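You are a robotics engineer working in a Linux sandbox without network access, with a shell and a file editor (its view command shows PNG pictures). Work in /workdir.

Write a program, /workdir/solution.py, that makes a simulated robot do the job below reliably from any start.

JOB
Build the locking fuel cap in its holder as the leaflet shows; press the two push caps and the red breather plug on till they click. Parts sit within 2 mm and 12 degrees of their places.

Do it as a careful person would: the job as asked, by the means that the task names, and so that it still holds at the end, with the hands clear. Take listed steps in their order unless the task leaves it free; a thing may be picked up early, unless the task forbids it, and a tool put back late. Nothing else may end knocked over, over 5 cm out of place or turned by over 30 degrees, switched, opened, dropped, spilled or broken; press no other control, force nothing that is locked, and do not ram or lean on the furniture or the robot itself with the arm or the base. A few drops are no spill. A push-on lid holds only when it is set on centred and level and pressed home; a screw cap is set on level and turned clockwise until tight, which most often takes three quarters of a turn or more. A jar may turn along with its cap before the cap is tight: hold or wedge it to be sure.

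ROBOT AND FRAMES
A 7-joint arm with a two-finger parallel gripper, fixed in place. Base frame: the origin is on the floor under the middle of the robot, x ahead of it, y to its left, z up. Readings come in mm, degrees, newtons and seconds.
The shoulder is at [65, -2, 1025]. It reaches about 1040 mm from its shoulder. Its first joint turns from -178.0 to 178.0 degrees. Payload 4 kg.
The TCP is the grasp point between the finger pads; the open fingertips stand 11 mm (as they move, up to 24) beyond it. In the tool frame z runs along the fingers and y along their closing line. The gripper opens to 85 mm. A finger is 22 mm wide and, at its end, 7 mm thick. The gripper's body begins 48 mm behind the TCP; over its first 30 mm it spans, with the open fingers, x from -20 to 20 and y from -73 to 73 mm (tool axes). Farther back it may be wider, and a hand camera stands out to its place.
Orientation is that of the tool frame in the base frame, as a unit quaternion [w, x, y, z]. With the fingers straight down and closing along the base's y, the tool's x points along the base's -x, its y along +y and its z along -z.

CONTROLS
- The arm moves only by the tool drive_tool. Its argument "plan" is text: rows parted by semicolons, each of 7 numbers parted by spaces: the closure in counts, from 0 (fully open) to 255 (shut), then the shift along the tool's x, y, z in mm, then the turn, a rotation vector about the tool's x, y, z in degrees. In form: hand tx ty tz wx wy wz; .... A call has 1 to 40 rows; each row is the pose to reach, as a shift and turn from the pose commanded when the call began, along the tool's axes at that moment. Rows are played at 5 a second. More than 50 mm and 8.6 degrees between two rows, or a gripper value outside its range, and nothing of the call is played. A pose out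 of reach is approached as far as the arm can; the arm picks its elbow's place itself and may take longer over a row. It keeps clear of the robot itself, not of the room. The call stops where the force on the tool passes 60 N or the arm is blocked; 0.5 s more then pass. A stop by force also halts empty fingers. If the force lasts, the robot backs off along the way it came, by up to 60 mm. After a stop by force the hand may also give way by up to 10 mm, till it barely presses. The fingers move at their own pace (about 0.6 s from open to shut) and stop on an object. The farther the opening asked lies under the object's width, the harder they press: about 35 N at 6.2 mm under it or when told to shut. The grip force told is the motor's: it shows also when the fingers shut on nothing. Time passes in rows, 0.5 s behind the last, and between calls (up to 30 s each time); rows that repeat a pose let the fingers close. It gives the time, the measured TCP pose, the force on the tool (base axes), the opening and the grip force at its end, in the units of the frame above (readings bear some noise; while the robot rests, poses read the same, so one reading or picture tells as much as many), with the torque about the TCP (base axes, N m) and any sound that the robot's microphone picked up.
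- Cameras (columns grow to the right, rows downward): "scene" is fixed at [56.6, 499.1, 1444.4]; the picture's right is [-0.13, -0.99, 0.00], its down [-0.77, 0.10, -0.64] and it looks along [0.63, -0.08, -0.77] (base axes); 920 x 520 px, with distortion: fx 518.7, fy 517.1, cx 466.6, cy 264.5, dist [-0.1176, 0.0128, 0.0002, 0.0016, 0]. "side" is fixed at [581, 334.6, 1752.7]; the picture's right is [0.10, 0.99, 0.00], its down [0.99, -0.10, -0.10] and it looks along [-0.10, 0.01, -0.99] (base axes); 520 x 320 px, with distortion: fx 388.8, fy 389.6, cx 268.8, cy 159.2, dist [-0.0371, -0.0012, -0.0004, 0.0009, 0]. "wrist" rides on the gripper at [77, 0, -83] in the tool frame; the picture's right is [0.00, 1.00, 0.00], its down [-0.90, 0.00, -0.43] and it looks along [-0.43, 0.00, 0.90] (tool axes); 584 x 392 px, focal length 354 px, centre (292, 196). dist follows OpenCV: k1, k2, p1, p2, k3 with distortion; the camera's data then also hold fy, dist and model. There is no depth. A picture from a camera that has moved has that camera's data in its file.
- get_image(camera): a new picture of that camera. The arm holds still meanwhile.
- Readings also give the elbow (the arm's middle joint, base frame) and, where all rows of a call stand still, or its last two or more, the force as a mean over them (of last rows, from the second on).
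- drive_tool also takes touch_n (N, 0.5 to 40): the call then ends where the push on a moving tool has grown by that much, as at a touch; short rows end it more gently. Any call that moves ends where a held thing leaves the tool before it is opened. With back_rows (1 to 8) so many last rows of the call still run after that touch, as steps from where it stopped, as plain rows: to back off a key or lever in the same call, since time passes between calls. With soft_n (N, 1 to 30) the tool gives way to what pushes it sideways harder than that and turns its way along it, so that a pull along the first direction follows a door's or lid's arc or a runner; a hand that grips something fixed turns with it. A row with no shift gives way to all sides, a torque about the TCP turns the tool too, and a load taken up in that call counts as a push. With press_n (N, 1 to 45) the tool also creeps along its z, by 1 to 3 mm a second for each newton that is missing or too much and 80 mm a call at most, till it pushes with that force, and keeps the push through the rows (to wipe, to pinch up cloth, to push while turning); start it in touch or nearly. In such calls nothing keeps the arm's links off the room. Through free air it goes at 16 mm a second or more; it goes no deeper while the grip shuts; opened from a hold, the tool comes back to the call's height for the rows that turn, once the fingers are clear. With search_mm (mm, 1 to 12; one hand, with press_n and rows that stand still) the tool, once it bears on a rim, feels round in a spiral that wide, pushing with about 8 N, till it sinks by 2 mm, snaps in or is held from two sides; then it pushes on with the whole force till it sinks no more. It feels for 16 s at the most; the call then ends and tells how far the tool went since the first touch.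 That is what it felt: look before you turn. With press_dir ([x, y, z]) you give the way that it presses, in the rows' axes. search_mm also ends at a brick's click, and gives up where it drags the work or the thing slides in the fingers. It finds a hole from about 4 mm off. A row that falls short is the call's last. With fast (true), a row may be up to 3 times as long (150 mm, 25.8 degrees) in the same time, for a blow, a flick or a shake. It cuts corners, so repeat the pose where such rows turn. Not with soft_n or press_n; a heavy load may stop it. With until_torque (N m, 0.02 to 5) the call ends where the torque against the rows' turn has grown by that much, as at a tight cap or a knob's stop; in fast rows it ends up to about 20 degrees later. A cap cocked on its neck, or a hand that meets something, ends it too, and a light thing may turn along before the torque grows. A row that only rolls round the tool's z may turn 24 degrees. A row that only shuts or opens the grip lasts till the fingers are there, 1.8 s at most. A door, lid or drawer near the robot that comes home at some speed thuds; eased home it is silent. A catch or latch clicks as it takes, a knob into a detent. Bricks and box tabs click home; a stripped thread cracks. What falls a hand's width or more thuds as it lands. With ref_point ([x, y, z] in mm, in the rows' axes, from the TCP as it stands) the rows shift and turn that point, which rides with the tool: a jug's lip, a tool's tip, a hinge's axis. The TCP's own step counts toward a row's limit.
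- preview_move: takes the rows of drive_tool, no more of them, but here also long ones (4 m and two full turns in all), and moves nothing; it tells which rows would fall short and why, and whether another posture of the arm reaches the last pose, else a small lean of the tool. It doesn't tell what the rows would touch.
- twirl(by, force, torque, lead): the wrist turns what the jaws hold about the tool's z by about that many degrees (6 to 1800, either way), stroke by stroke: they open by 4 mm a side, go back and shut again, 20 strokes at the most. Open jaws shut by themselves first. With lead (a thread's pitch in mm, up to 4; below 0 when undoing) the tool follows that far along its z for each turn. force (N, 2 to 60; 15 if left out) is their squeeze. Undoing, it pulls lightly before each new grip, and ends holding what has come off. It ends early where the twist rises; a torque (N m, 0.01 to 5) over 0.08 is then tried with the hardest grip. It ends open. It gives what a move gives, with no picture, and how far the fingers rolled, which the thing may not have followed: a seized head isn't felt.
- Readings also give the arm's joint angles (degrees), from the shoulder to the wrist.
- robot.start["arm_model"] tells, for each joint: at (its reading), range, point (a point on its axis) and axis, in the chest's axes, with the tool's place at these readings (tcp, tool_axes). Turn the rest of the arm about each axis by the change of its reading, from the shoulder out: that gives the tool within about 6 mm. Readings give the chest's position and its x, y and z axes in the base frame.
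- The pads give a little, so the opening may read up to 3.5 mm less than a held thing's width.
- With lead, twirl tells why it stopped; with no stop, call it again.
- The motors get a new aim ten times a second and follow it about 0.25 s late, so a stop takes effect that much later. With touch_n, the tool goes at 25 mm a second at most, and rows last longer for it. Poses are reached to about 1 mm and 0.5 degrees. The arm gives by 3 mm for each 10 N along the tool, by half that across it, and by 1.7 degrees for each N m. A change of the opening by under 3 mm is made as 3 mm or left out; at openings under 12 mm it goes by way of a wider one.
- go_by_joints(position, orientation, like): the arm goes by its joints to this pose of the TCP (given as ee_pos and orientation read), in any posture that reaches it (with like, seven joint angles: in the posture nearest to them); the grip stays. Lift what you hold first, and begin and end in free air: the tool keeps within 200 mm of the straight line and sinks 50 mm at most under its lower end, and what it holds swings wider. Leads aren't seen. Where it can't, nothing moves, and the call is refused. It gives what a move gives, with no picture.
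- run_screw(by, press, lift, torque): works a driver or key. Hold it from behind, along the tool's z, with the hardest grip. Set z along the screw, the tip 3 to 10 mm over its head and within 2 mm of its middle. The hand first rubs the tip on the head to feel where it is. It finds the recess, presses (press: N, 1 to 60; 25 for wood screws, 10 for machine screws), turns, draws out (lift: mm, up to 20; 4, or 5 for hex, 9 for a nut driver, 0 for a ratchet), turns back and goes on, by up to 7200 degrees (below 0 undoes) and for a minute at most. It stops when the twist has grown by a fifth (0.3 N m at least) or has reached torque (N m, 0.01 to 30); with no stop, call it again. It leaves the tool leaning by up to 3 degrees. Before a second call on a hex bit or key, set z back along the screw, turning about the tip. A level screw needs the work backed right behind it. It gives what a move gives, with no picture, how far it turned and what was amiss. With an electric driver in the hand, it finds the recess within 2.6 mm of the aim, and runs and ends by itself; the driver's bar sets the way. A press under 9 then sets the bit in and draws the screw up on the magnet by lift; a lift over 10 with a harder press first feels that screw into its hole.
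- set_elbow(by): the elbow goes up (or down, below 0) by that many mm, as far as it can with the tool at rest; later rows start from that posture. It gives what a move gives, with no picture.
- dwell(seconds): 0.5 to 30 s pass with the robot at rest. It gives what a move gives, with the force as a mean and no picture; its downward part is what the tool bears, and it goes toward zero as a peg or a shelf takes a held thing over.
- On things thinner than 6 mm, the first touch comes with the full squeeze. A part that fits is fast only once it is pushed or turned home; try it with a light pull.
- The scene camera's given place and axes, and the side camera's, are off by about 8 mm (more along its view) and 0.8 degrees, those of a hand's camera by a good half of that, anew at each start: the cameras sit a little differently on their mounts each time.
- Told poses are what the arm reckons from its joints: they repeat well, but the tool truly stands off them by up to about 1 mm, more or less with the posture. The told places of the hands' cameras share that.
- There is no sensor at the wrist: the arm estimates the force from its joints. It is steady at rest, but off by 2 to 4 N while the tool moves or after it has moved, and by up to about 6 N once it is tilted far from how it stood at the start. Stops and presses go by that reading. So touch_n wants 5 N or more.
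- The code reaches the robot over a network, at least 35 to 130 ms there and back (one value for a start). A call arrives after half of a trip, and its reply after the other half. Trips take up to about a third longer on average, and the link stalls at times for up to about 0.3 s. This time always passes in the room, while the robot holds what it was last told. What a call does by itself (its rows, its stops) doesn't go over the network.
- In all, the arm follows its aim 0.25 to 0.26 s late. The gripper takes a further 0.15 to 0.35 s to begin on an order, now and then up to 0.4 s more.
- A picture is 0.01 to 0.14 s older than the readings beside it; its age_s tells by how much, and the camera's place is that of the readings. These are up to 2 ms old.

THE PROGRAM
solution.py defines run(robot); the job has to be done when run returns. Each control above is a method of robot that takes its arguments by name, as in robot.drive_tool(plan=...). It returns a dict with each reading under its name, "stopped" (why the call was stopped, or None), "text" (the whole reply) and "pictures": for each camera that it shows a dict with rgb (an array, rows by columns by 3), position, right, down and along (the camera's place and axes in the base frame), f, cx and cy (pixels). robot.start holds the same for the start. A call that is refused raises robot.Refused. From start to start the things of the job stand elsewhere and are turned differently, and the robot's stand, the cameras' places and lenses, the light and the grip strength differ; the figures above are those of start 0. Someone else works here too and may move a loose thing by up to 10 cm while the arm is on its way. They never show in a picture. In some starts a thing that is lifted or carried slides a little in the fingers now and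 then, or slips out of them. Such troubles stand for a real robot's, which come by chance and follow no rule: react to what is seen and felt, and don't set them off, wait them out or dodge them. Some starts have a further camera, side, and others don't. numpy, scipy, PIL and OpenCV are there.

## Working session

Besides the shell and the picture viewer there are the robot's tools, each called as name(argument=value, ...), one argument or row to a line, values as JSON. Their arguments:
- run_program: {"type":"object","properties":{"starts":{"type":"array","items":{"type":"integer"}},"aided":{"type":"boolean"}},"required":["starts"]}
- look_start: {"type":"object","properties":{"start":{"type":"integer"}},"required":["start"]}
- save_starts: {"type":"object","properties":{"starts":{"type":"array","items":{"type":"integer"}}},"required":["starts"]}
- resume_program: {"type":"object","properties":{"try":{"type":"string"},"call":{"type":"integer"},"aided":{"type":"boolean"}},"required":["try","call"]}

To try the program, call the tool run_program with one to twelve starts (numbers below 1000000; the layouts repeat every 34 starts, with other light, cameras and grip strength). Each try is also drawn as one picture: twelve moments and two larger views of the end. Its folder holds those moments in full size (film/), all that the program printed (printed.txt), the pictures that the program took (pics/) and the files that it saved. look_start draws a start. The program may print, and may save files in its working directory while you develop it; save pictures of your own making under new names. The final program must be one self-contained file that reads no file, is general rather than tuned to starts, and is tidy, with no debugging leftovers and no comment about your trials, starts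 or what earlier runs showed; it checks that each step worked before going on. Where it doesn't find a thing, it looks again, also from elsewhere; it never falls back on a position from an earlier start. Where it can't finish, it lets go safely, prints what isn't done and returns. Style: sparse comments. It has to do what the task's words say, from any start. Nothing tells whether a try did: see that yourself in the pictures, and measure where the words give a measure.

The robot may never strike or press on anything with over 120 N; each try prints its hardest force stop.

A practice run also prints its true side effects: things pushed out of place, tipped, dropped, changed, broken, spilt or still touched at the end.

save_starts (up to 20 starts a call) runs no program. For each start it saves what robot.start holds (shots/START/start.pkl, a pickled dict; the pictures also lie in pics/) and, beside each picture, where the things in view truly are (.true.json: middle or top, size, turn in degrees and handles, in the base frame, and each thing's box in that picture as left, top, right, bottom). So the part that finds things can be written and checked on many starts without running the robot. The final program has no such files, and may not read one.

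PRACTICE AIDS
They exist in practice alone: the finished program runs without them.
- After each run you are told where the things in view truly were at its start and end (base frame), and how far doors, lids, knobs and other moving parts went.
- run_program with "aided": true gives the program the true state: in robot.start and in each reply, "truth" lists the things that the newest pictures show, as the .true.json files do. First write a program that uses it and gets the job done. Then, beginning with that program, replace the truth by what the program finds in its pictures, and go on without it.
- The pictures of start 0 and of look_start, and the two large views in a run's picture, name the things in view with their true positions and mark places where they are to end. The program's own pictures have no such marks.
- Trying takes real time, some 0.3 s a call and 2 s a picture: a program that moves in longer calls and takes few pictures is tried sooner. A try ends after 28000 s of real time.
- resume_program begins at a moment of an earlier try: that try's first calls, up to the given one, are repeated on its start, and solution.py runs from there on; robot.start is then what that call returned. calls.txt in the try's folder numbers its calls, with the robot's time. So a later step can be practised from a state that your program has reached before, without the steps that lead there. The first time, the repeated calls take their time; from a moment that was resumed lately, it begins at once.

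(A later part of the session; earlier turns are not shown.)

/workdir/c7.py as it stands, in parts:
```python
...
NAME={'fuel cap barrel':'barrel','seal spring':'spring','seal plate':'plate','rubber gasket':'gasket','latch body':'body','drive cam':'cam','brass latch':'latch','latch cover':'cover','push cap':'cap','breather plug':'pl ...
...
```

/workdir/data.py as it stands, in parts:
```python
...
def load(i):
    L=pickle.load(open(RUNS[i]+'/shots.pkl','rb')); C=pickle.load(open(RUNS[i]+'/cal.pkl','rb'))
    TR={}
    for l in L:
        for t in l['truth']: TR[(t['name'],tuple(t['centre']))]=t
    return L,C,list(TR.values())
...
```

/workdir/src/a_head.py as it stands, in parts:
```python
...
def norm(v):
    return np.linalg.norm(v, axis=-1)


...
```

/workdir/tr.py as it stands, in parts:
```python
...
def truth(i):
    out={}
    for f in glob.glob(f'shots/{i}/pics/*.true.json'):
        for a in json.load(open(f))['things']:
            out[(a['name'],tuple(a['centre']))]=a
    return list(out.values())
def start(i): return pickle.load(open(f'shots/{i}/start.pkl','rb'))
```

```bash
cd /workdir; cat x2.py; echo -------; cat xh.py; echo -------; cat x5.py; echo ------; cat lib.py vw.py data.py c7.py c8.py
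```

```text
import pickle,os
FROM='/workdir/runs/017_start0/st5.pkl'
class Spy:
    def __init__(s,r): s.r=r; s.n=0; s.start=r.start; s.Refused=r.Refused; s.log=[]; s.truth=r.start.get('truth')
    def __getattr__(s,k):
        def f(**a):
            s.n+=1; out=getattr(s.r,k)(**a)
            if k=='get_image': s.truth=out.get('truth'); s.pic=out['pictures'][a['camera']]
            return out
        return f
ALL=dict(SHAPES,holder=HOLDER,shell=SHELL)
class Exp:
    def __init__(s,robot):
        s.log=[]; s.robot=Spy(robot)
        if FROM:
            st=pickle.load(open(FROM,'rb')); s.robot.start=dict(st['start'],**robot.start); s.robot.n=st['n']
        s.arm=Arm(s.robot); s.eye=Eye(s.arm); s.k=0
        if FROM:
            s.eye.fault=st['D']; s.eye.mounts=st['mounts']; s.H=st['H']; s.bench=s.H[2,3]; s.built=[(ALL[n],T) for n,T in st['built']]; s.k=st['k']; s.arm.closure=st['closure']; s.arm.aim=st['aim']
    def save(s,k):
        nm={id(v):n for n,v in ALL.items()}; print('SAVE',k,'call',s.robot.n)
        pickle.dump(dict(start={q:v for q,v in s.robot.start.items() if q!='pictures'},n=s.robot.n,D=s.eye.fault,mounts=s.eye.mounts,H=s.H,built=[(nm[id(a)],T) for a,T in s.built],k=k,closure=s.arm.closure,aim=s.arm.aim),open('st%d.pkl'%k,'wb'))
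    def look(s,tag=''):
        v=s.eye.look(); s.truth=s.robot.truth; s.log.append(dict(s.robot.pic,tag=tag,w=s.arm.width,now=s.arm.now,cam=v.cam,tool=v.tool,truth=s.truth)); return v
    def vp(s,at,d,yaw,tilt=0): return s.eye.viewpoint(np.array(at),d,yaw,(0,tilt))
    def go(s,T,h=835):
        a=s.arm; z=max(h,T[2,3]); ok=a.follow([placed(a.aim,[*a.aim[:2,3],max(a.aim[2,3],h)]),placed(T,[*T[:2,3],z]),T]) 
        if not ok: print('GO',a.reply['stopped'],a.reply['text'][-400:])
    def say(s,tag):
        r=s.arm.reply; extra=[l[:90] for l in r['text'].split('\n') if l.split(':')[0] not in('time_s','ee_pos','orientation','force','ft_torque','gripper_width','finger_force','joint angles','elbow','chest position','chest axes',"joints allow a turn about the tool's z of",'mean force','stops so far')]
        print('  ',tag,'err',s.arm.now[:3,3]-s.arm.aim[:3,3],'z',r['ee_pos'][2],'F',r['force'],'w',r['gripper_width'],r['finger_force'],extra)
    def calibrate(s,H):
        G=Group([(HOLDER,np.eye(4)),(SHELL,shift(z=8))]); S=[]
        for k,(d,yaw,tilt,aside) in enumerate([(380,-40,(0,15),(0,0)),(230,-20,(-22,0),(70,0)),(150,-30,(0,0),(0,-10)),(230,-80,(0,30),(-70,0)),(170,-130,(22,0),(0,0)),(180,-170,(0,0),(0,0))]):
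            T=s.eye.viewpoint(H[:3,3]+Z*20,d,yaw,tilt,aside); print(s.arm.posture(T),T[:3,3])
            s.go(T); v=s.look('cal'); T,q=sight_holder(v,H,*((30,4,25) if k<2 else (8,0,8))); S.append((v,inv(v.cam)@T)); H,sc=s.eye.calibrate(S,H)
            print('cal',q,s.eye.fault[:3,3],turn_of(s.eye.fault),H[:3,3],yaw_of(H),sc)
        for r in range(2):
            S=[(v,inv(v.cam)@fit([v],G,H,[1,1,1,.1,.1,.3])[0]) for v,_ in S]; H,sc=s.eye.calibrate(S,H); print('cal',s.eye.fault[:3,3],turn_of(s.eye.fault),H[:3,3],yaw_of(H),sc)
        s.H=H; s.bench=H[2,3]; s.built=[(HOLDER,H),(SHELL,H@shift(z=8))]
    def register(s,v,others=()):
        G=Group([(sh,inv(s.H)@T) for sh,T in s.built]); T,q=fit([v],G,s.H,[.7,.7,.2,.05,.05,.2],others); C=s.H@inv(T); v.cam=C@v.cam; v.tool=C@v.tool; return C,q
def run(robot):
    np.set_printoptions(suppress=True,precision=2,linewidth=200)
    e=Exp(robot); a=e.arm; TR={}
    for t in (pickle.load(open(FROM,'rb'))['start'] if FROM else robot.start)['truth']: TR.setdefault(t['name'],[]).append(t)
    try:
        if not FROM: e.calibrate(pose((557,359,740),Z*-45))
        if e.k==5 and 'st5' in FROM and '017' in FROM:
            S=e.built[1][1]; a.grip(47); G=hand_pose(apply(S,[0,0,22+fingertip(47)]),yaw_of(S)); e.go(G)
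            for f in (15,25,40):
                t0=a.reply['time_s']; a.play([a.aim]*8,press_n=f); a.aim=a.now; e.say('press %d %.1f tip %.1f'%(f,a.reply['time_s']-t0,a.now[2,3]-fingertip(a.width)-S[2,3])); print(a.now[:3,3]-G[:3,3],turn_of(inv(G)@a.now)); a.play([a.aim]); e.say('after')
            a.slide(Z*40); a.grip(70); v=e.look('gasket check'); print([(t['centre'],t['foot_top_z'],t['tilt']) for t in e.truth if 'gasket' in t['name']])
        steps=[('barrel','fuel cap barrel',0,7,22.3,90,shift(z=5),21,0),('spring','seal spring',0,48.4,1.5,0,shift(z=5),14,1),('plate','seal plate',0,60,-1.5,0,shift(z=11),8,4),('gasket','rubber gasket',0,58,-2,0,shift(z=13.3),5.7,1.6),
         ('body','latch body',0,42,4,90,shift(z=19),27,0),('cam','drive cam',0,13.2,6,90,shift(z=25.8),9,3),('latch','brass latch',0,14,5,0,shift(15,0,26),8,0),('latch','brass latch',1,14,5,0,spin(Z,180)@shift(15,0,26),8,0),
         ('cover','latch cover',0,42,-2,0,shift(z=36.3),9.8,2),('cap','push cap',0,11.8,2,90,shift(0,POST,38.7),7.4,0),('cap','push cap',1,11.8,2,90,shift(0,-POST,38.7),7.4,0),('plug','breather plug',0,13.9,4.5,90,shift(z=36),2.8,0)]
        for n,(name,tn,k,w,tipz,gy,seat,depth,drop) in enumerate(steps):
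            if n<e.k: continue
            e.save(n)
            for attempt in range(3):
                print('==',name); sh=SHAPES[name]; t=TR[tn][k]; P=pose((*t['centre'][:2],t['foot_top_z'][0]+e.bench-740),Z*t['yaw'])
                if name=='latch': P=P@shift(-2.25)
                def pickyaw(y,at,per):
                    az=heading(at-a.base); c=[y+per*i for i in range(-4,5)]; return min(c,key=lambda y:abs(y-az+95))
                rnd=name in('spring','plate','gasket','cap','plug')
                yaw=-60 if rnd else pickyaw(yaw_of(P)+gy,P[:3,3],180)
                e.go(e.vp(P[:3,3]+Z*8,160,yaw)); v=e.look(name+' pre'); P,q=fit([v],sh,search(v,sh,[P],4)[0][1],[2,2,.01,.01,.01,.01 if rnd else 4]); print('  seen',P[:3,3],yaw_of(P),q)
                if not rnd: yaw=pickyaw(yaw_of(P)+gy,P[:3,3],180)
                op=min(w+(14 if w<30 else 10),85); a.grip(op)
                G=hand_pose(apply(P,[4 if name=='latch' else 0,0,tipz+fingertip(w)]),yaw); a.follow([moved(G,Z*25)]); a.slide(G[:3,3]-a.aim[:3,3],8); e.say('down')
                v=e.look(name+' at'); P2,q=fit([v],sh,P,[1,1,.01,.01,.01,.01 if rnd else 2]); print('  at',P2[:3,3]-P[:3,3],q)
                if q>.3: break
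                a.slide(Z*150,40); e.look('again'); TR[tn][k]=min([x for x in e.truth if x['name']==tn and norm(np.array(x['centre'][:2])-e.H[:2,3])>40],key=lambda x:norm(np.array(x['centre'])-t['centre']))
            a.grip(57.67 if name=='gasket' else max(w-7,0)); e.say('grip'); held=inv(a.now)@P2; held[1,3]=0
            a.slide(Z*30); v=e.look(name+' up'); T,q=fit([v],sh,v.tool@held,[1,1,.01,.05,.05,2]); print('  held',(inv(v.tool)@T)[:3,3]-held[:3,3],turn_of(inv(v.tool@held)@T),q,a.width); held=inv(v.tool)@T
            if q<.3: return
            S=e.built[1][1]@seat
            if rnd: y=pickyaw(yaw_of(e.built[1][1])+gy,S[:3,3],180); S=placed(spin(Z,y-yaw+yaw_of(P)),S[:3,3])
            elif name!='latch': S=min([S,S@spin(Z,180)],key=lambda S:abs(a.posture(S@inv(held))[2]-85))
            G=hand_pose((S@inv(held))[:3,3],yaw_and_lean(S@inv(held))[0])
            over=depth+(4 if name not in('spring','plate','gasket') else 3); e.go(moved(G,Z*max(over,50-seat[2,3])),h=835); a.follow([moved(G,Z*over)],10)
            v=e.look(name+' hover'); T,q=fit([v],sh,v.tool@held,[1,1,.01,.05,.05,2]); print('  held2',(inv(v.tool)@T)[:3,3]-held[:3,3],q); held=inv(v.tool)@T
            C,q=e.register(v,[(sh,T)]); T=v.tool@held; miss=S[:3,3]-T[:3,3]; print('  reg',apply(C,S[:3,3])-S[:3,3],q,'miss',miss,wrap(yaw_of(S)-yaw_of(T)))
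            goal=a.now[:3,3]+miss; dy=0 if rnd else wrap(yaw_of(S)-yaw_of(T))
            a.play([placed(spin(Z,dy)@a.aim,[*goal[:2],a.aim[2,3]])])
            if name not in('cap','plug'):
                a.slide(Z*(goal[2]+drop-a.aim[2,3]-(4 if drop==0 else 0)),2,touch_n=6); e.say('enter %.1f'%(a.now[2,3]-goal[2]))
                if a.now[2,3]-goal[2]-drop>2.2:
                    e.look(name+' stuck'); a.play([a.aim],press_n=10,search_mm=2); e.say('search %.1f'%(a.now[2,3]-goal[2])); a.aim=a.now
            if name in('cap','plug'):
                a.slide(Z*(goal[2]-a.aim[2,3]),1); e.say('seat %.1f'%(a.now[2,3]-goal[2]))
                for i in range(7):
                    a.slide(Z*-2.5,1); e.say('push %.1f'%(a.now[2,3]-goal[2]))
                    if 'click' in a.reply['text']: break
                a.slide(Z*(a.now[2,3]-a.aim[2,3]),3); e.say('ease %.1f'%(a.now[2,3]-goal[2]))
            e.look(name+' in'); a.grip(max(a.width,w,8.5)+4); e.say('open'); a.slide(Z*30,6); a.grip(70)
            V=[]
            for dy,tl in ((0,0),(-50,20)):
                y=yaw_of(e.H); e.go(e.vp(e.H[:3,3]+Z*35,160,y+dy,tl)); v=e.look(name+' check'); e.register(v,[(sh,S)]); V.append(v)
            Sh,q=fit(V,SHELL,e.built[1][1],[.5,.5,.05,.05,.05,2],[b for b in e.built if b[0] is not SHELL]+[(sh,S)]); print('  shell',(inv(e.H)@Sh)[:3,3],yaw_of(inv(e.H)@Sh),q); e.built[1]=(SHELL,Sh)
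            tr=[(t['centre'],t['foot_top_z'],t['tilt']) for t in e.truth if t['name']==tn]
            T,q=fit(V,sh,S,[1,1,2,1,1,.01 if rnd else 3],e.built); print('  seated',(inv(Sh)@T)[:3,3],turn_of(inv(S)@T),q,tr); e.built.append((sh,T if name not in('gasket',) else S))
            if not any(norm(np.array(c[:2])-S[:2,3])<4 and tl<5 and abs(f[0]-S[2,3])<4 for c,f,tl in tr) and name!='spring': e.save(n+1); return
    finally:
        pickle.dump(e.log,open('shots.pkl','wb'))
-------
import pickle,os
FROM=None
class Spy:
    def __init__(s,r): s.r=r; s.n=0; s.start=r.start; s.Refused=r.Refused; s.log=[]; s.truth=r.start.get('truth')
    def __getattr__(s,k):
        def f(**a):
            s.n+=1; out=getattr(s.r,k)(**a)
            if k=='get_image': s.truth=out.get('truth'); s.pic=out['pictures'][a['camera']]
            return out
        return f
ALL=dict(SHAPES,holder=HOLDER,shell=SHELL)
class Exp:
    def __init__(s,robot):
        s.log=[]; s.robot=Spy(robot)
        if FROM:
            st=pickle.load(open(FROM,'rb')); s.robot.start=dict(st['start'],**robot.start); s.robot.n=st['n']
        s.arm=Arm(s.robot); s.eye=Eye(s.arm); s.k=0
        if FROM:
            s.eye.fault=st['D']; s.eye.mounts=st['mounts']; s.H=st['H']; s.bench=s.H[2,3]; s.built=[(ALL[n],T) for n,T in st['built']]; s.k=st['k']; s.arm.closure=st['closure']; s.arm.aim=st['aim']
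    def save(s,k):
        nm={id(v):n for n,v in ALL.items()}; print('SAVE',k,'call',s.robot.n)
        pickle.dump(dict(start={q:v for q,v in s.robot.start.items() if q!='pictures'},n=s.robot.n,D=s.eye.fault,mounts=s.eye.mounts,H=s.H,built=[(nm[id(a)],T) for a,T in s.built],k=k,closure=s.arm.closure,aim=s.arm.aim),open('st%d.pkl'%k,'wb'))
    def look(s,tag=''):
        v=s.eye.look(); s.truth=s.robot.truth; s.log.append(dict(s.robot.pic,tag=tag,w=s.arm.width,now=s.arm.now,cam=v.cam,tool=v.tool,truth=s.truth)); return v
    def vp(s,at,d,yaw,tilt=0): return s.eye.viewpoint(np.array(at),d,yaw,(0,tilt))
    def go(s,T,h=835):
        a=s.arm; z=max(h,T[2,3]); ok=a.follow([placed(a.aim,[*a.aim[:2,3],max(a.aim[2,3],h)]),placed(T,[*T[:2,3],z]),T]) 
        if not ok: print('GO',a.reply['stopped'],a.reply['text'][-400:])
    def say(s,tag):
        r=s.arm.reply; extra=[l[:90] for l in r['text'].split('\n') if l.split(':')[0] not in('time_s','ee_pos','orientation','force','ft_torque','gripper_width','finger_force','joint angles','elbow','chest position','chest axes',"joints allow a turn about the tool's z of",'mean force','stops so far')]
        print('  ',tag,'err',s.arm.now[:3,3]-s.arm.aim[:3,3],'z',r['ee_pos'][2],'F',r['force'],'w',r['gripper_width'],r['finger_force'],extra)
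    def calibrate(s,H):
        G=Group([(HOLDER,np.eye(4)),(SHELL,shift(z=8))]); S=[]
        for k,(d,yaw,tilt,aside) in enumerate([(380,-40,(0,15),(0,0)),(230,-20,(-22,0),(70,0)),(150,-30,(0,0),(0,-10)),(230,-80,(0,30),(-70,0)),(170,-130,(22,0),(0,0)),(180,-170,(0,0),(0,0))]):
            T=s.eye.viewpoint(H[:3,3]+Z*20,d,yaw,tilt,aside); print(s.arm.posture(T),T[:3,3])
            s.go(T); v=s.look('cal'); T,q=sight_holder(v,H,*((30,4,25) if k<2 else (8,0,8))); S.append((v,inv(v.cam)@T)); H,sc=s.eye.calibrate(S,H)
            print('cal',q,s.eye.fault[:3,3],turn_of(s.eye.fault),H[:3,3],yaw_of(H),sc)
        for r in range(2):
            S=[(v,inv(v.cam)@fit([v],G,H,[1,1,1,.1,.1,.3])[0]) for v,_ in S]; H,sc=s.eye.calibrate(S,H); print('cal',s.eye.fault[:3,3],turn_of(s.eye.fault),H[:3,3],yaw_of(H),sc)
        s.H=H; s.bench=H[2,3]; s.built=[(HOLDER,H),(SHELL,H@shift(z=8))]
    def register(s,v,others=()):
        G=Group([(sh,inv(s.H)@T) for sh,T in s.built]); T,q=fit([v],G,s.H,[.7,.7,.2,.05,.05,.2],others); C=s.H@inv(T); v.cam=C@v.cam; v.tool=C@v.tool; return C,q
-------
def run(robot):
    np.set_printoptions(suppress=True,precision=2,linewidth=200)
    e=Exp(robot); a=e.arm; eye=e.eye; out={}
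    try:
        hint=heading(a.now[:3,3]-a.base)
        a.follow([placed(a.aim,[*a.aim[:2,3],max(a.aim[2,3],1060)])])
        views={}; H=None
        def spot(az):
            at=a.base+570*np.array([np.cos(np.radians(az)),np.sin(np.radians(az)),0]); at[2]=740
            return eye.viewpoint(at,390,az-90,(0,25.5))
        def over(az):
            if not a.follow([spot(az)]): print('FAIL',a.reply['text'][-300:])
            return e.look('survey')
        T=spot(hint); x,y,z,w=Rotation.from_matrix(T[:3,:3]).as_quat()
        try:
            a.read(e.robot.go_by_joints(position=T[:3,3].tolist(),orientation=[w,x,y,z],like=[hint,20,0,85,0,80,90])); a.aim=a.now
            print('joints',a.reply['time_s'],a.reply['joint angles'],a.now[:3,3]-T[:3,3],a.reply['stopped'])
        except robot.Refused as r: print('REFUSED',r)
        for k in ((0,2,4,6) if hint<40 else (0,-2,-4)):
            over(hint+17*k); e.log[-1]['tag']='find'; t=[t for t in e.truth if t['name']=='fuel cap shell' and abs(heading(t['centre']-a.base)-hint-17*k)<18]
            if t: H=pose((*t[0]['centre'][:2],740),Z*t[0]['yaw']); break
        az=heading(H[:3,3]-a.base); side=1 if hint+17*k<az else -1
        for k in range(-2,3): views[k]=over(az+17*k*side)
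        S=[]; G=Group([(HOLDER,np.eye(4)),(SHELL,shift(z=8))])
        v=views[0]; T,q=sight_holder(v,H,20,4,20); S.append((v,inv(v.cam)@T))
        H,sc=eye.calibrate(S,H)
        for k,(d,yaw,tilt,aside) in enumerate([(230,-66,(0,25),(0,0)),(150,-46,(0,0),(0,-10)),(170,-126,(0,0),(0,0)),(160,-206,(0,0),(0,0)),(300,-226,(0,10),(0,0))]):
            T=eye.viewpoint(H[:3,3]+Z*20,d,az+yaw,tilt,aside)
            if not a.reaches(T): print('skip',k,a.posture(T)); continue
            e.go(T); v=e.look('cal'); T,q=sight_holder(v,H,*((20,4,20) if k<2 else (8,0,8))); S.append((v,inv(v.cam)@T)); H,sc=eye.calibrate(S,H)
        print('cal',H[:3,3],sc,a.reply['joint angles'],a.posture(a.now)[2])
        out=dict(H=H,D=eye.fault,base=a.base)
    finally:
        pickle.dump(e.log,open('shots.pkl','wb')); pickle.dump(out,open('cal.pkl','wb'))
------
import glob,pickle,time
exec(''.join(open(f).read() for f in sorted(glob.glob('/workdir/src/*.py'))))
from vw import sheet,crop
np.set_printoptions(suppress=True,precision=2,linewidth=220)
def overlay(v,items,r=None,out=400,others=()):
    uv=[v.draw(v.edges(s,T,others),T)[0] for s,T in items]; al=np.vstack(uv)
    c=(al.min(0)+al.max(0))/2 if len(al) else v.project(items[0][1][:3,3]); r=r or max(np.ptp(al,axis=0).max()/2+10,24); z=out/2/r
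    im=crop(np.uint8(np.clip(v.rgb*1.3,0,255)),*c,r,z).copy()
    for k,u in enumerate(uv):
        for p in (u-c+r)*z: cv2.circle(im,(int(p[0]*16),int(p[1]*16)),11,[(255,0,255),(0,255,0),(0,255,255),(255,128,0)][k%4],-1,cv2.LINE_AA,4)
    return im
import pickle,cv2,numpy as np
def sheet(ims,cols,name,labels=None):
    h=max(i.shape[0] for i in ims); w=max(i.shape[1] for i in ims)
    rows=(len(ims)+cols-1)//cols
    W=np.zeros((rows*h,cols*w,3),np.uint8)
    for k,i in enumerate(ims):
        i=np.ascontiguousarray(i)
        if i.ndim==2: i=np.dstack([i]*3)
        i=i.copy()
        if labels: cv2.putText(i,str(labels[k]),(3,14),cv2.FONT_HERSHEY_SIMPLEX,0.45,(255,255,0),1,cv2.LINE_AA)
        W[k//cols*h:k//cols*h+i.shape[0],k%cols*w:k%cols*w+i.shape[1]]=i
    cv2.imwrite('pics/'+name+'.png',W[...,::-1])
def crop(im,cx,cy,r,z):
    M=np.array([[z,0,(r-cx)*z],[0,z,(r-cy)*z]],float)
    return cv2.warpAffine(im,M,(int(2*r*z),int(2*r*z)),flags=cv2.INTER_CUBIC)
from lib import *
RUNS={int(f.split('start')[-1]):f for f in sorted(glob.glob('runs/02[0-2]_start*'))}
def load(i):
    L=pickle.load(open(RUNS[i]+'/shots.pkl','rb')); C=pickle.load(open(RUNS[i]+'/cal.pkl','rb'))
    TR={}
    for l in L:
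        for t in l['truth']: TR[(t['name'],tuple(t['centre']))]=t
    return L,C,list(TR.values())
def mk(l,D=np.eye(4)):
    v=View(l,l['w']); v.cam=v.told@D; v.tool=l['tool']; return v
from data import *
NAME={'fuel cap barrel':'barrel','seal spring':'spring','seal plate':'plate','rubber gasket':'gasket','latch body':'body','drive cam':'cam','brass latch':'latch','latch cover':'cover','push cap':'cap','breather plug':'plug'}
def lg(rgb):
    l=np.log(np.asarray(rgb,float)+8); return np.stack([l[...,0]-l[...,1],l[...,2]-l[...,1],l.mean(-1)],-1)
def circ(r,z,n=16):
    a=np.arange(n)*2*np.pi/n; return np.c_[r*np.cos(a),r*np.sin(a),z+0*a]
TOP=dict(barrel=circ(5,20.4),spring=circ(23.3,5),plate=circ(26,2.3),gasket=circ(25.5,5),body=circ(17,10),cam=circ(5,10),latch=circ(4,10),cover=circ(9,2.4),cap=circ(3,9),plug=circ(4,12))
R={}
if __name__=='__main__':
  for i in sorted(RUNS):
    L,C,TR=load(i); H=C['H']
    V=[mk(l,C['D']) for l in L if l['tag']=='survey']
    def col(v,pts):
        ok=v.shows(pts)
        return np.median(lg(sample(v.rgb,v.project(pts[ok])[:,None])[:,0]),0) if ok.sum()>len(pts)*.7 else None
    b0=col(V[2],apply(H,circ(100,0,60))); R.setdefault('bench0',[]).append(b0)
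    for v in V:
        px=lg(cv2.blur(v.rgb,(5,5)))[::4,::4].reshape(-1,3); m=norm(px[:,:2]-b0[:2])<.1; b=np.median(px[m],0); R.setdefault('bench',[]).append(b-b0); R.setdefault('share',[]).append([m.mean()]*3)
        ref=np.r_[b0[:2],b[2]]
        def add(n,pts):
            c=col(v,pts)
            if c is not None: R.setdefault(n,[]).append(c-ref)
        add('cream',apply(H,circ(42,16.7))); add('green',apply(H,np.array([[52,0,8],[-52,0,8],[52,15,8],[-52,15,8.]])))
        for t in TR:
            P=pose((*t['centre'][:2],t['foot_top_z'][0]),Z*t['yaw'])
            if t['name'] in NAME and t['tilt']<5: add(NAME[t['name']],apply(P,TOP[NAME[t['name']]]))
            if 'board' in t['name']: add('board',apply(P,circ(90,12,40)))
            if t['name']=='leaflet': add('paper',apply(P,np.c_[np.linspace(-150,150,30),np.full(30,-80),np.full(30,30)]))
  for n,r in R.items():
    r=np.array(r); print('%-7s'%n,len(r),*[np.percentile(r[:,k],[0,5,50,95,100]) for k in range(3)])
from data import *
from c7 import NAME
import sys
from multiprocessing import Pool
cv2.setNumThreads(1)
def one(i):
    L,C,TR=load(i); H=C['H']; t0=time.time(); out=[]
    fs=[]
    out.append('%d find '%i+' '.join('%.2f%s'%(q,'*' if T is not None and norm(T[:3,3]-H[:3,3])<30 and abs(wrap(yaw_of(T)-yaw_of(H),180))<4 else '') for (T,q),l in fs)); t1=time.time()
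    V=[mk(l,C['D']) for l in L if l['tag']=='survey']
    S=Scene(H,V); S.find_furniture(V); q=0; t2=time.time()
    for t in TR:
        P=pose((*t['centre'][:2],740),Z*t['yaw'])
        if t['name']=='leaflet' and S.leaflet is not None: E=inv(P)@S.leaflet; out.append('leaf %.2f %s %.1f'%(q,E[:2,3].round(),yaw_of(E)))
        if 'board' in t['name']: out.append('b%.1f'%min([norm(B[:2,3]-P[:2,3]) for B,_,_ in S.flats]+[999]))
    miss=S.find_parts(V,[k for k in KINDS for _ in range(k.count)]); t3=time.time()
    for p in S.loose:
        t=min([t for t in TR if NAME.get(t['name'])==p.kind.name],key=lambda t:norm(t['centre']-p.middle)); d=norm(t['centre']-p.middle); tilt=angle_between(p.T[:3,2],Z)
        if d>4 or p.score<.45 or abs(tilt-t['tilt'])>30: out.append('%s(%.2f d%.0f t%.0f/%.0f)'%(p.kind.name,p.score,d,tilt,t['tilt']))
    return ' '.join(out)+' MISS %s'%[k.name for k in miss]*bool(miss)+' t %.0f %.0f %.0f n %d'%(t1-t0,t2-t1,t3-t2,len(S.seeds(V,False)))
if __name__=='__main__':
    with Pool(2) as p:
        for r in p.imap(one,list(map(int,sys.argv[1:])) or sorted(RUNS)): print(r,flush=True)
```

View /workdir/start0/pics/000_scene.png

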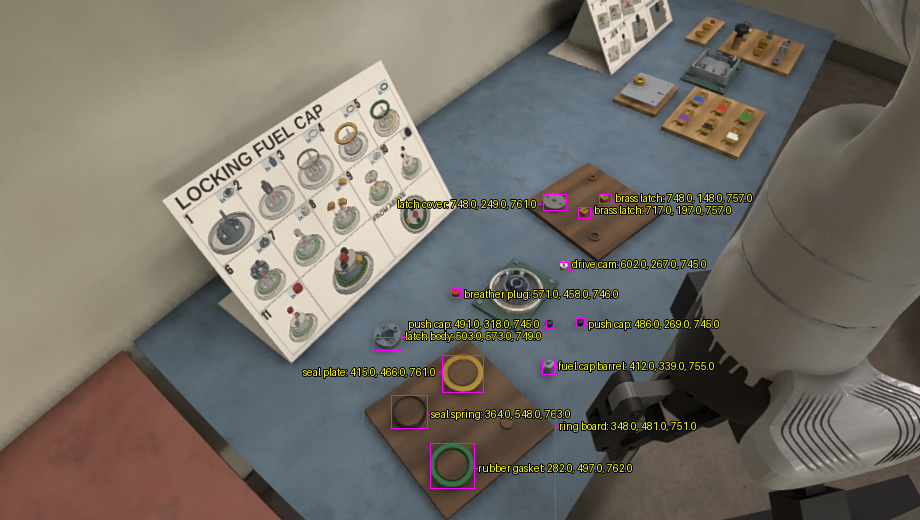

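```bash
cd /workdir; cat tr.py sh.py; ls pics | head -100; ls shots; python - <<'E'
import json,glob
t=json.load(open(glob.glob('shots/0/pics/*scene*.true.json')[0]))
print(type(t))
for x in (t if isinstance(t,list) else t.get('things',t)): print(x)
E
```

```text
import pickle,json,glob,os
def truth(i):
    out={}
    for f in glob.glob(f'shots/{i}/pics/*.true.json'):
        for a in json.load(open(f))['things']:
            out[(a['name'],tuple(a['centre']))]=a
    return list(out.values())
def start(i): return pickle.load(open(f'shots/{i}/start.pkl','rb'))
from lib import *
import sys
L=pickle.load(open(glob.glob(f'runs/{sys.argv[1]}*/shots.pkl')[0],'rb'))
pats=sys.argv[2].split(',')
idx=[i for i,l in enumerate(L) if any(p in l['tag'] for p in pats)]
r=int(sys.argv[3]) if len(sys.argv)>3 else 130
sheet([crop(np.uint8(np.clip(L[i]['rgb']*1.25,0,255)),292,392-r if 'check' not in L[i]['tag'] and 'pre' not in L[i]['tag'] else 196,r,220/r) for i in idx],4,'sh',[f"{i} {L[i]['tag']}" for i in idx])
a.png
b.png
d1.png
d3.png
d4.png
sh.png
0
1
10
11
12
13
14
15
16
17
18
19
2
20
21
22
23
24
25
26
27
28
29
3
30
31
32
33
34
35
36
37
38
4
40
5
6
7
8
9
<class 'dict'>
{'name': 'fuel cap barrel', 'centre': [412.0, 339.0, 755.0], 'size': [18.0, 14.0, 30.0], 'yaw': -75.0, 'tilt': 0, 'foot_top_z': [740.0, 770.0], 'box': [542, 359, 554, 374]}
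{'name': 'seal spring', 'centre': [364.0, 548.0, 763.0], 'size': [49.0, 49.0, 6.0], 'yaw': -58.0, 'tilt': 0, 'foot_top_z': [760.0, 766.0], 'box': [391, 395, 427, 428]}
{'name': 'seal plate', 'centre': [415.0, 466.0, 761.0], 'size': [60.0, 60.0, 2.0], 'yaw': -58.0, 'tilt': 0, 'foot_top_z': [760.0, 762.0], 'box': [442, 355, 483, 392]}
{'name': 'rubber gasket', 'centre': [282.0, 497.0, 762.0], 'size': [58.0, 58.0, 5.0], 'yaw': -58.0, 'tilt': 0, 'foot_top_z': [760.0, 765.0], 'box': [430, 443, 474, 488]}
{'name': 'latch body', 'centre': [503.0, 573.0, 749.0], 'size': [42.0, 42.0, 18.0], 'yaw': 21.0, 'tilt': 0, 'foot_top_z': [740.0, 758.0], 'box': [373, 323, 401, 350]}
{'name': 'drive cam', 'centre': [602.0, 267.0, 745.0], 'size': [13.0, 13.0, 10.0], 'yaw': -11.0, 'tilt': 0, 'foot_top_z': [740.0, 750.0], 'box': [559, 262, 568, 271]}
{'name': 'brass latch', 'centre': [717.0, 197.0, 757.0], 'size': [20.0, 14.0, 10.0], 'yaw': -50.0, 'tilt': 0, 'foot_top_z': [752.0, 762.0], 'box': [578, 207, 590, 218]}
{'name': 'brass latch', 'centre': [748.0, 148.0, 757.0], 'size': [20.0, 14.0, 10.0], 'yaw': -64.0, 'tilt': 0, 'foot_top_z': [752.0, 762.0], 'box': [599, 194, 611, 203]}
{'name': 'latch cover', 'centre': [748.0, 249.0, 761.0], 'size': [42.0, 42.0, 2.0], 'yaw': -48.0, 'tilt': 0, 'foot_top_z': [760.0, 762.0], 'box': [543, 194, 566, 210]}
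{'name': 'push cap', 'centre': [491.0, 318.0, 745.0], 'size': [12.0, 12.0, 10.0], 'yaw': 162.0, 'tilt': 0, 'foot_top_z': [740.0, 749.0], 'box': [546, 319, 553, 328]}
{'name': 'push cap', 'centre': [486.0, 269.0, 745.0], 'size': [12.0, 12.0, 10.0], 'yaw': 7.0, 'tilt': 0, 'foot_top_z': [740.0, 749.0], 'box': [576, 318, 584, 327]}
{'name': 'breather plug', 'centre': [571.0, 458.0, 746.0], 'size': [14.0, 14.0, 12.0], 'yaw': 97.0, 'tilt': 0, 'foot_top_z': [740.0, 752.0], 'box': [451, 288, 460, 297]}
{'name': 'ring board', 'centre': [348.0, 481.0, 751.0], 'size': [190.0, 190.0, 22.0], 'yaw': -58.0, 'tilt': 0, 'foot_top_z': [740.0, 762.0], 'box': [363, 337, 555, 520]}
```

```bash
cd /workdir; cat c6.py | head -50; echo ----; cat c5.py | head -40; grep -h "heard\|sound" runs/01*/printed.txt | cut -c1-220 | head -12; python - <<'E'
from tr import *
import numpy as np
from c7 import NAME
for i in range(34):
    T=truth(i); s=start(i); sh=[t for t in T if t['name']=='fuel cap shell']
    m=s['arm_model']; j=np.array(m['point'])+s['chest position']
    if not sh: print(i,'no shell',j[1]); continue
    h=np.array(sh[0]['centre'])
    d=[np.linalg.norm(np.array(t['centre'])[:2]-h[:2]) for t in T if t['name'] in NAME]
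    o=[(round(np.linalg.norm(np.array(t['centre'])[:2]-h[:2])),t['name']) for t in T if t['name'] not in NAME and t['name'] not in('fuel cap shell','ring board','leaflet')]
    print(i,j[1].round(),round(max(d)),sorted(o)[:3])
E
```

```text
from data import *
def mosaic(views,centre,z,mm=2.0,n=600):
    g=(np.arange(n)-n/2)*mm; pts=np.dstack([*np.meshgrid(centre[0]+g,centre[1]+g),np.full((n,n),z)])
    out=np.zeros((n,n,3),np.float32); best=np.full((n,n),np.inf)
    for v in views:
        uv=v.project(pts); ok=(uv>2).all(-1)&(uv<v.size-3).all(-1)&~((uv[...,1]>255)&(abs(uv[...,0]-292)>105))
        d=np.where(ok,norm(pts-v.eye),np.inf); m=d<best; out[m]=sample(v.rgb,uv)[m]; best[m]=d[m]
    return out
ims=[]
import sys
for i in map(int,sys.argv[1:]):
    L,C,TR=load(i); V=[mk(l,C['D']) for l in L if l['tag']=='survey']
    ims.append(np.uint8(mosaic(V,C['H'][:3,3],746,2.2,480)))
sheet(ims,4,'a',sys.argv[1:])
----
from data import *
O=pickle.load(open('c4.pkl','rb')); R={}
for i in sorted(RUNS):
    L,C,TR=load(i); o=O[i]; L=[l for l in L if l['tag']!='find']
    if len(L)<10: continue
    V=[mk(l,C['D']) for l in L]
    e=Eye.__new__(Eye); e.mount=o['mount']; e.fault=C['D']; tips=e.sight_fingertips(V[6:])
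    for name,idx,g,tp in [('all',[1,2,3,5,6,7,8,9],1,tips),('allG',[1,2,3,5,6,7,8,9],3,tips),('no5',[1,2,3,6,7,8,9],1,tips),('3',[1,2,3,6,8,9],1,tips),('2',[1,2,3,6,8],1,tips),('2b',[2,6,7,8],1,tips),('notips',[1,2,3,5,6,7,8,9],1,None)]:
        S=[(V[k],o['S'][k][g]) for k in idx if o['S'][k][g+1]>.5]
        H,sc=e.calibrate(S,C['H'],tp); R.setdefault(name,[]).append(np.r_[H[2,3]-740,H[:2,3]-np.array(o['true'][:2]),e.fault[:3,3],turn_of(e.fault),sc])
ref=np.array(R['all'])
for n,r in R.items():
    r=np.array(r); print(n,'z',r[:,0].mean().round(2),r[:,0].std().round(2),abs(r[:,0]).max().round(2),'xy',r[:,1:3].std(0),'vs all',(r-ref)[:,:9].std(0),r[:,9].max())
print(np.array(R['no5'])[:,0])
   push -0.1 err [-0.36 -0.28  7.42] z 813.2 F [-2.9, -1.6, 13.4] w 11.3 34.4 ['heard: snap']
   push -0.2 err [ 0.04  0.21 12.31] z 812.8 F [-5.6, -2.9, 18.8] w 13.6 22.8 ['heard: snap']
0 no shell [  65.2   -1.8 1024.7]
1 [  63.   -5. 1025.] 331 [(253, 'latch board')]
2 no shell [  60.6   -5.4 1024.9]
3 [  58.   -5. 1025.] 378 [(187, 'latch board')]
4 [  65.   -2. 1025.] 374 []
5 no shell [  64.8    2.6 1024.9]
6 no shell [  64.9   -2.5 1024.8]
7 [  59.   -5. 1025.] 408 [(220, 'latch board')]
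8 [  61.   -6. 1025.] 289 []
9 [  64.   -4. 1025.] 409 []
10 [  62.   -5. 1025.] 333 [(243, 'latch board')]
11 [  64.   -4. 1025.] 321 []
12 no shell [  65.    -1.9 1024.8]
13 [  64.   -3. 1025.] 349 []
14 [  62.   -5. 1025.] 399 [(216, 'latch board')]
15 [  61.   -5. 1025.] 323 [(220, 'latch board')]
16 no shell [  61.2   -5.2 1024.7]
17 [  58.   -5. 1025.] 373 [(207, 'latch board')]
18 [  65.   -2. 1025.] 370 []
19 [  64.   -4. 1025.] 338 [(237, 'latch board')]
20 [  62.   -5. 1025.] 329 [(263, 'latch board')]
21 [  62.   -5. 1025.] 357 [(236, 'latch board')]
22 [  62.   -5. 1025.] 360 [(223, 'latch board')]
23 [  60.   -5. 1025.] 365 [(212, 'latch board')]
24 no shell [  61.5   -4.9 1024.8]
25 [  57.   -4. 1025.] 297 [(259, 'latch board')]
26 [  64.   -4. 1025.] 264 []
27 no shell [  61.4   -5.2 1024.7]
28 no shell [  65.4   -1.9 1024.8]
29 [  62.   -5. 1025.] 342 [(216, 'latch board')]
30 [  62.   -5. 1025.] 290 [(224, 'latch board')]
31 [  61.   -5. 1025.] 367 [(175, 'latch board')]
32 [  60.   -5. 1025.] 391 [(185, 'latch board')]
33 [  58.   -5. 1025.] 341 [(209, 'latch board')]
```

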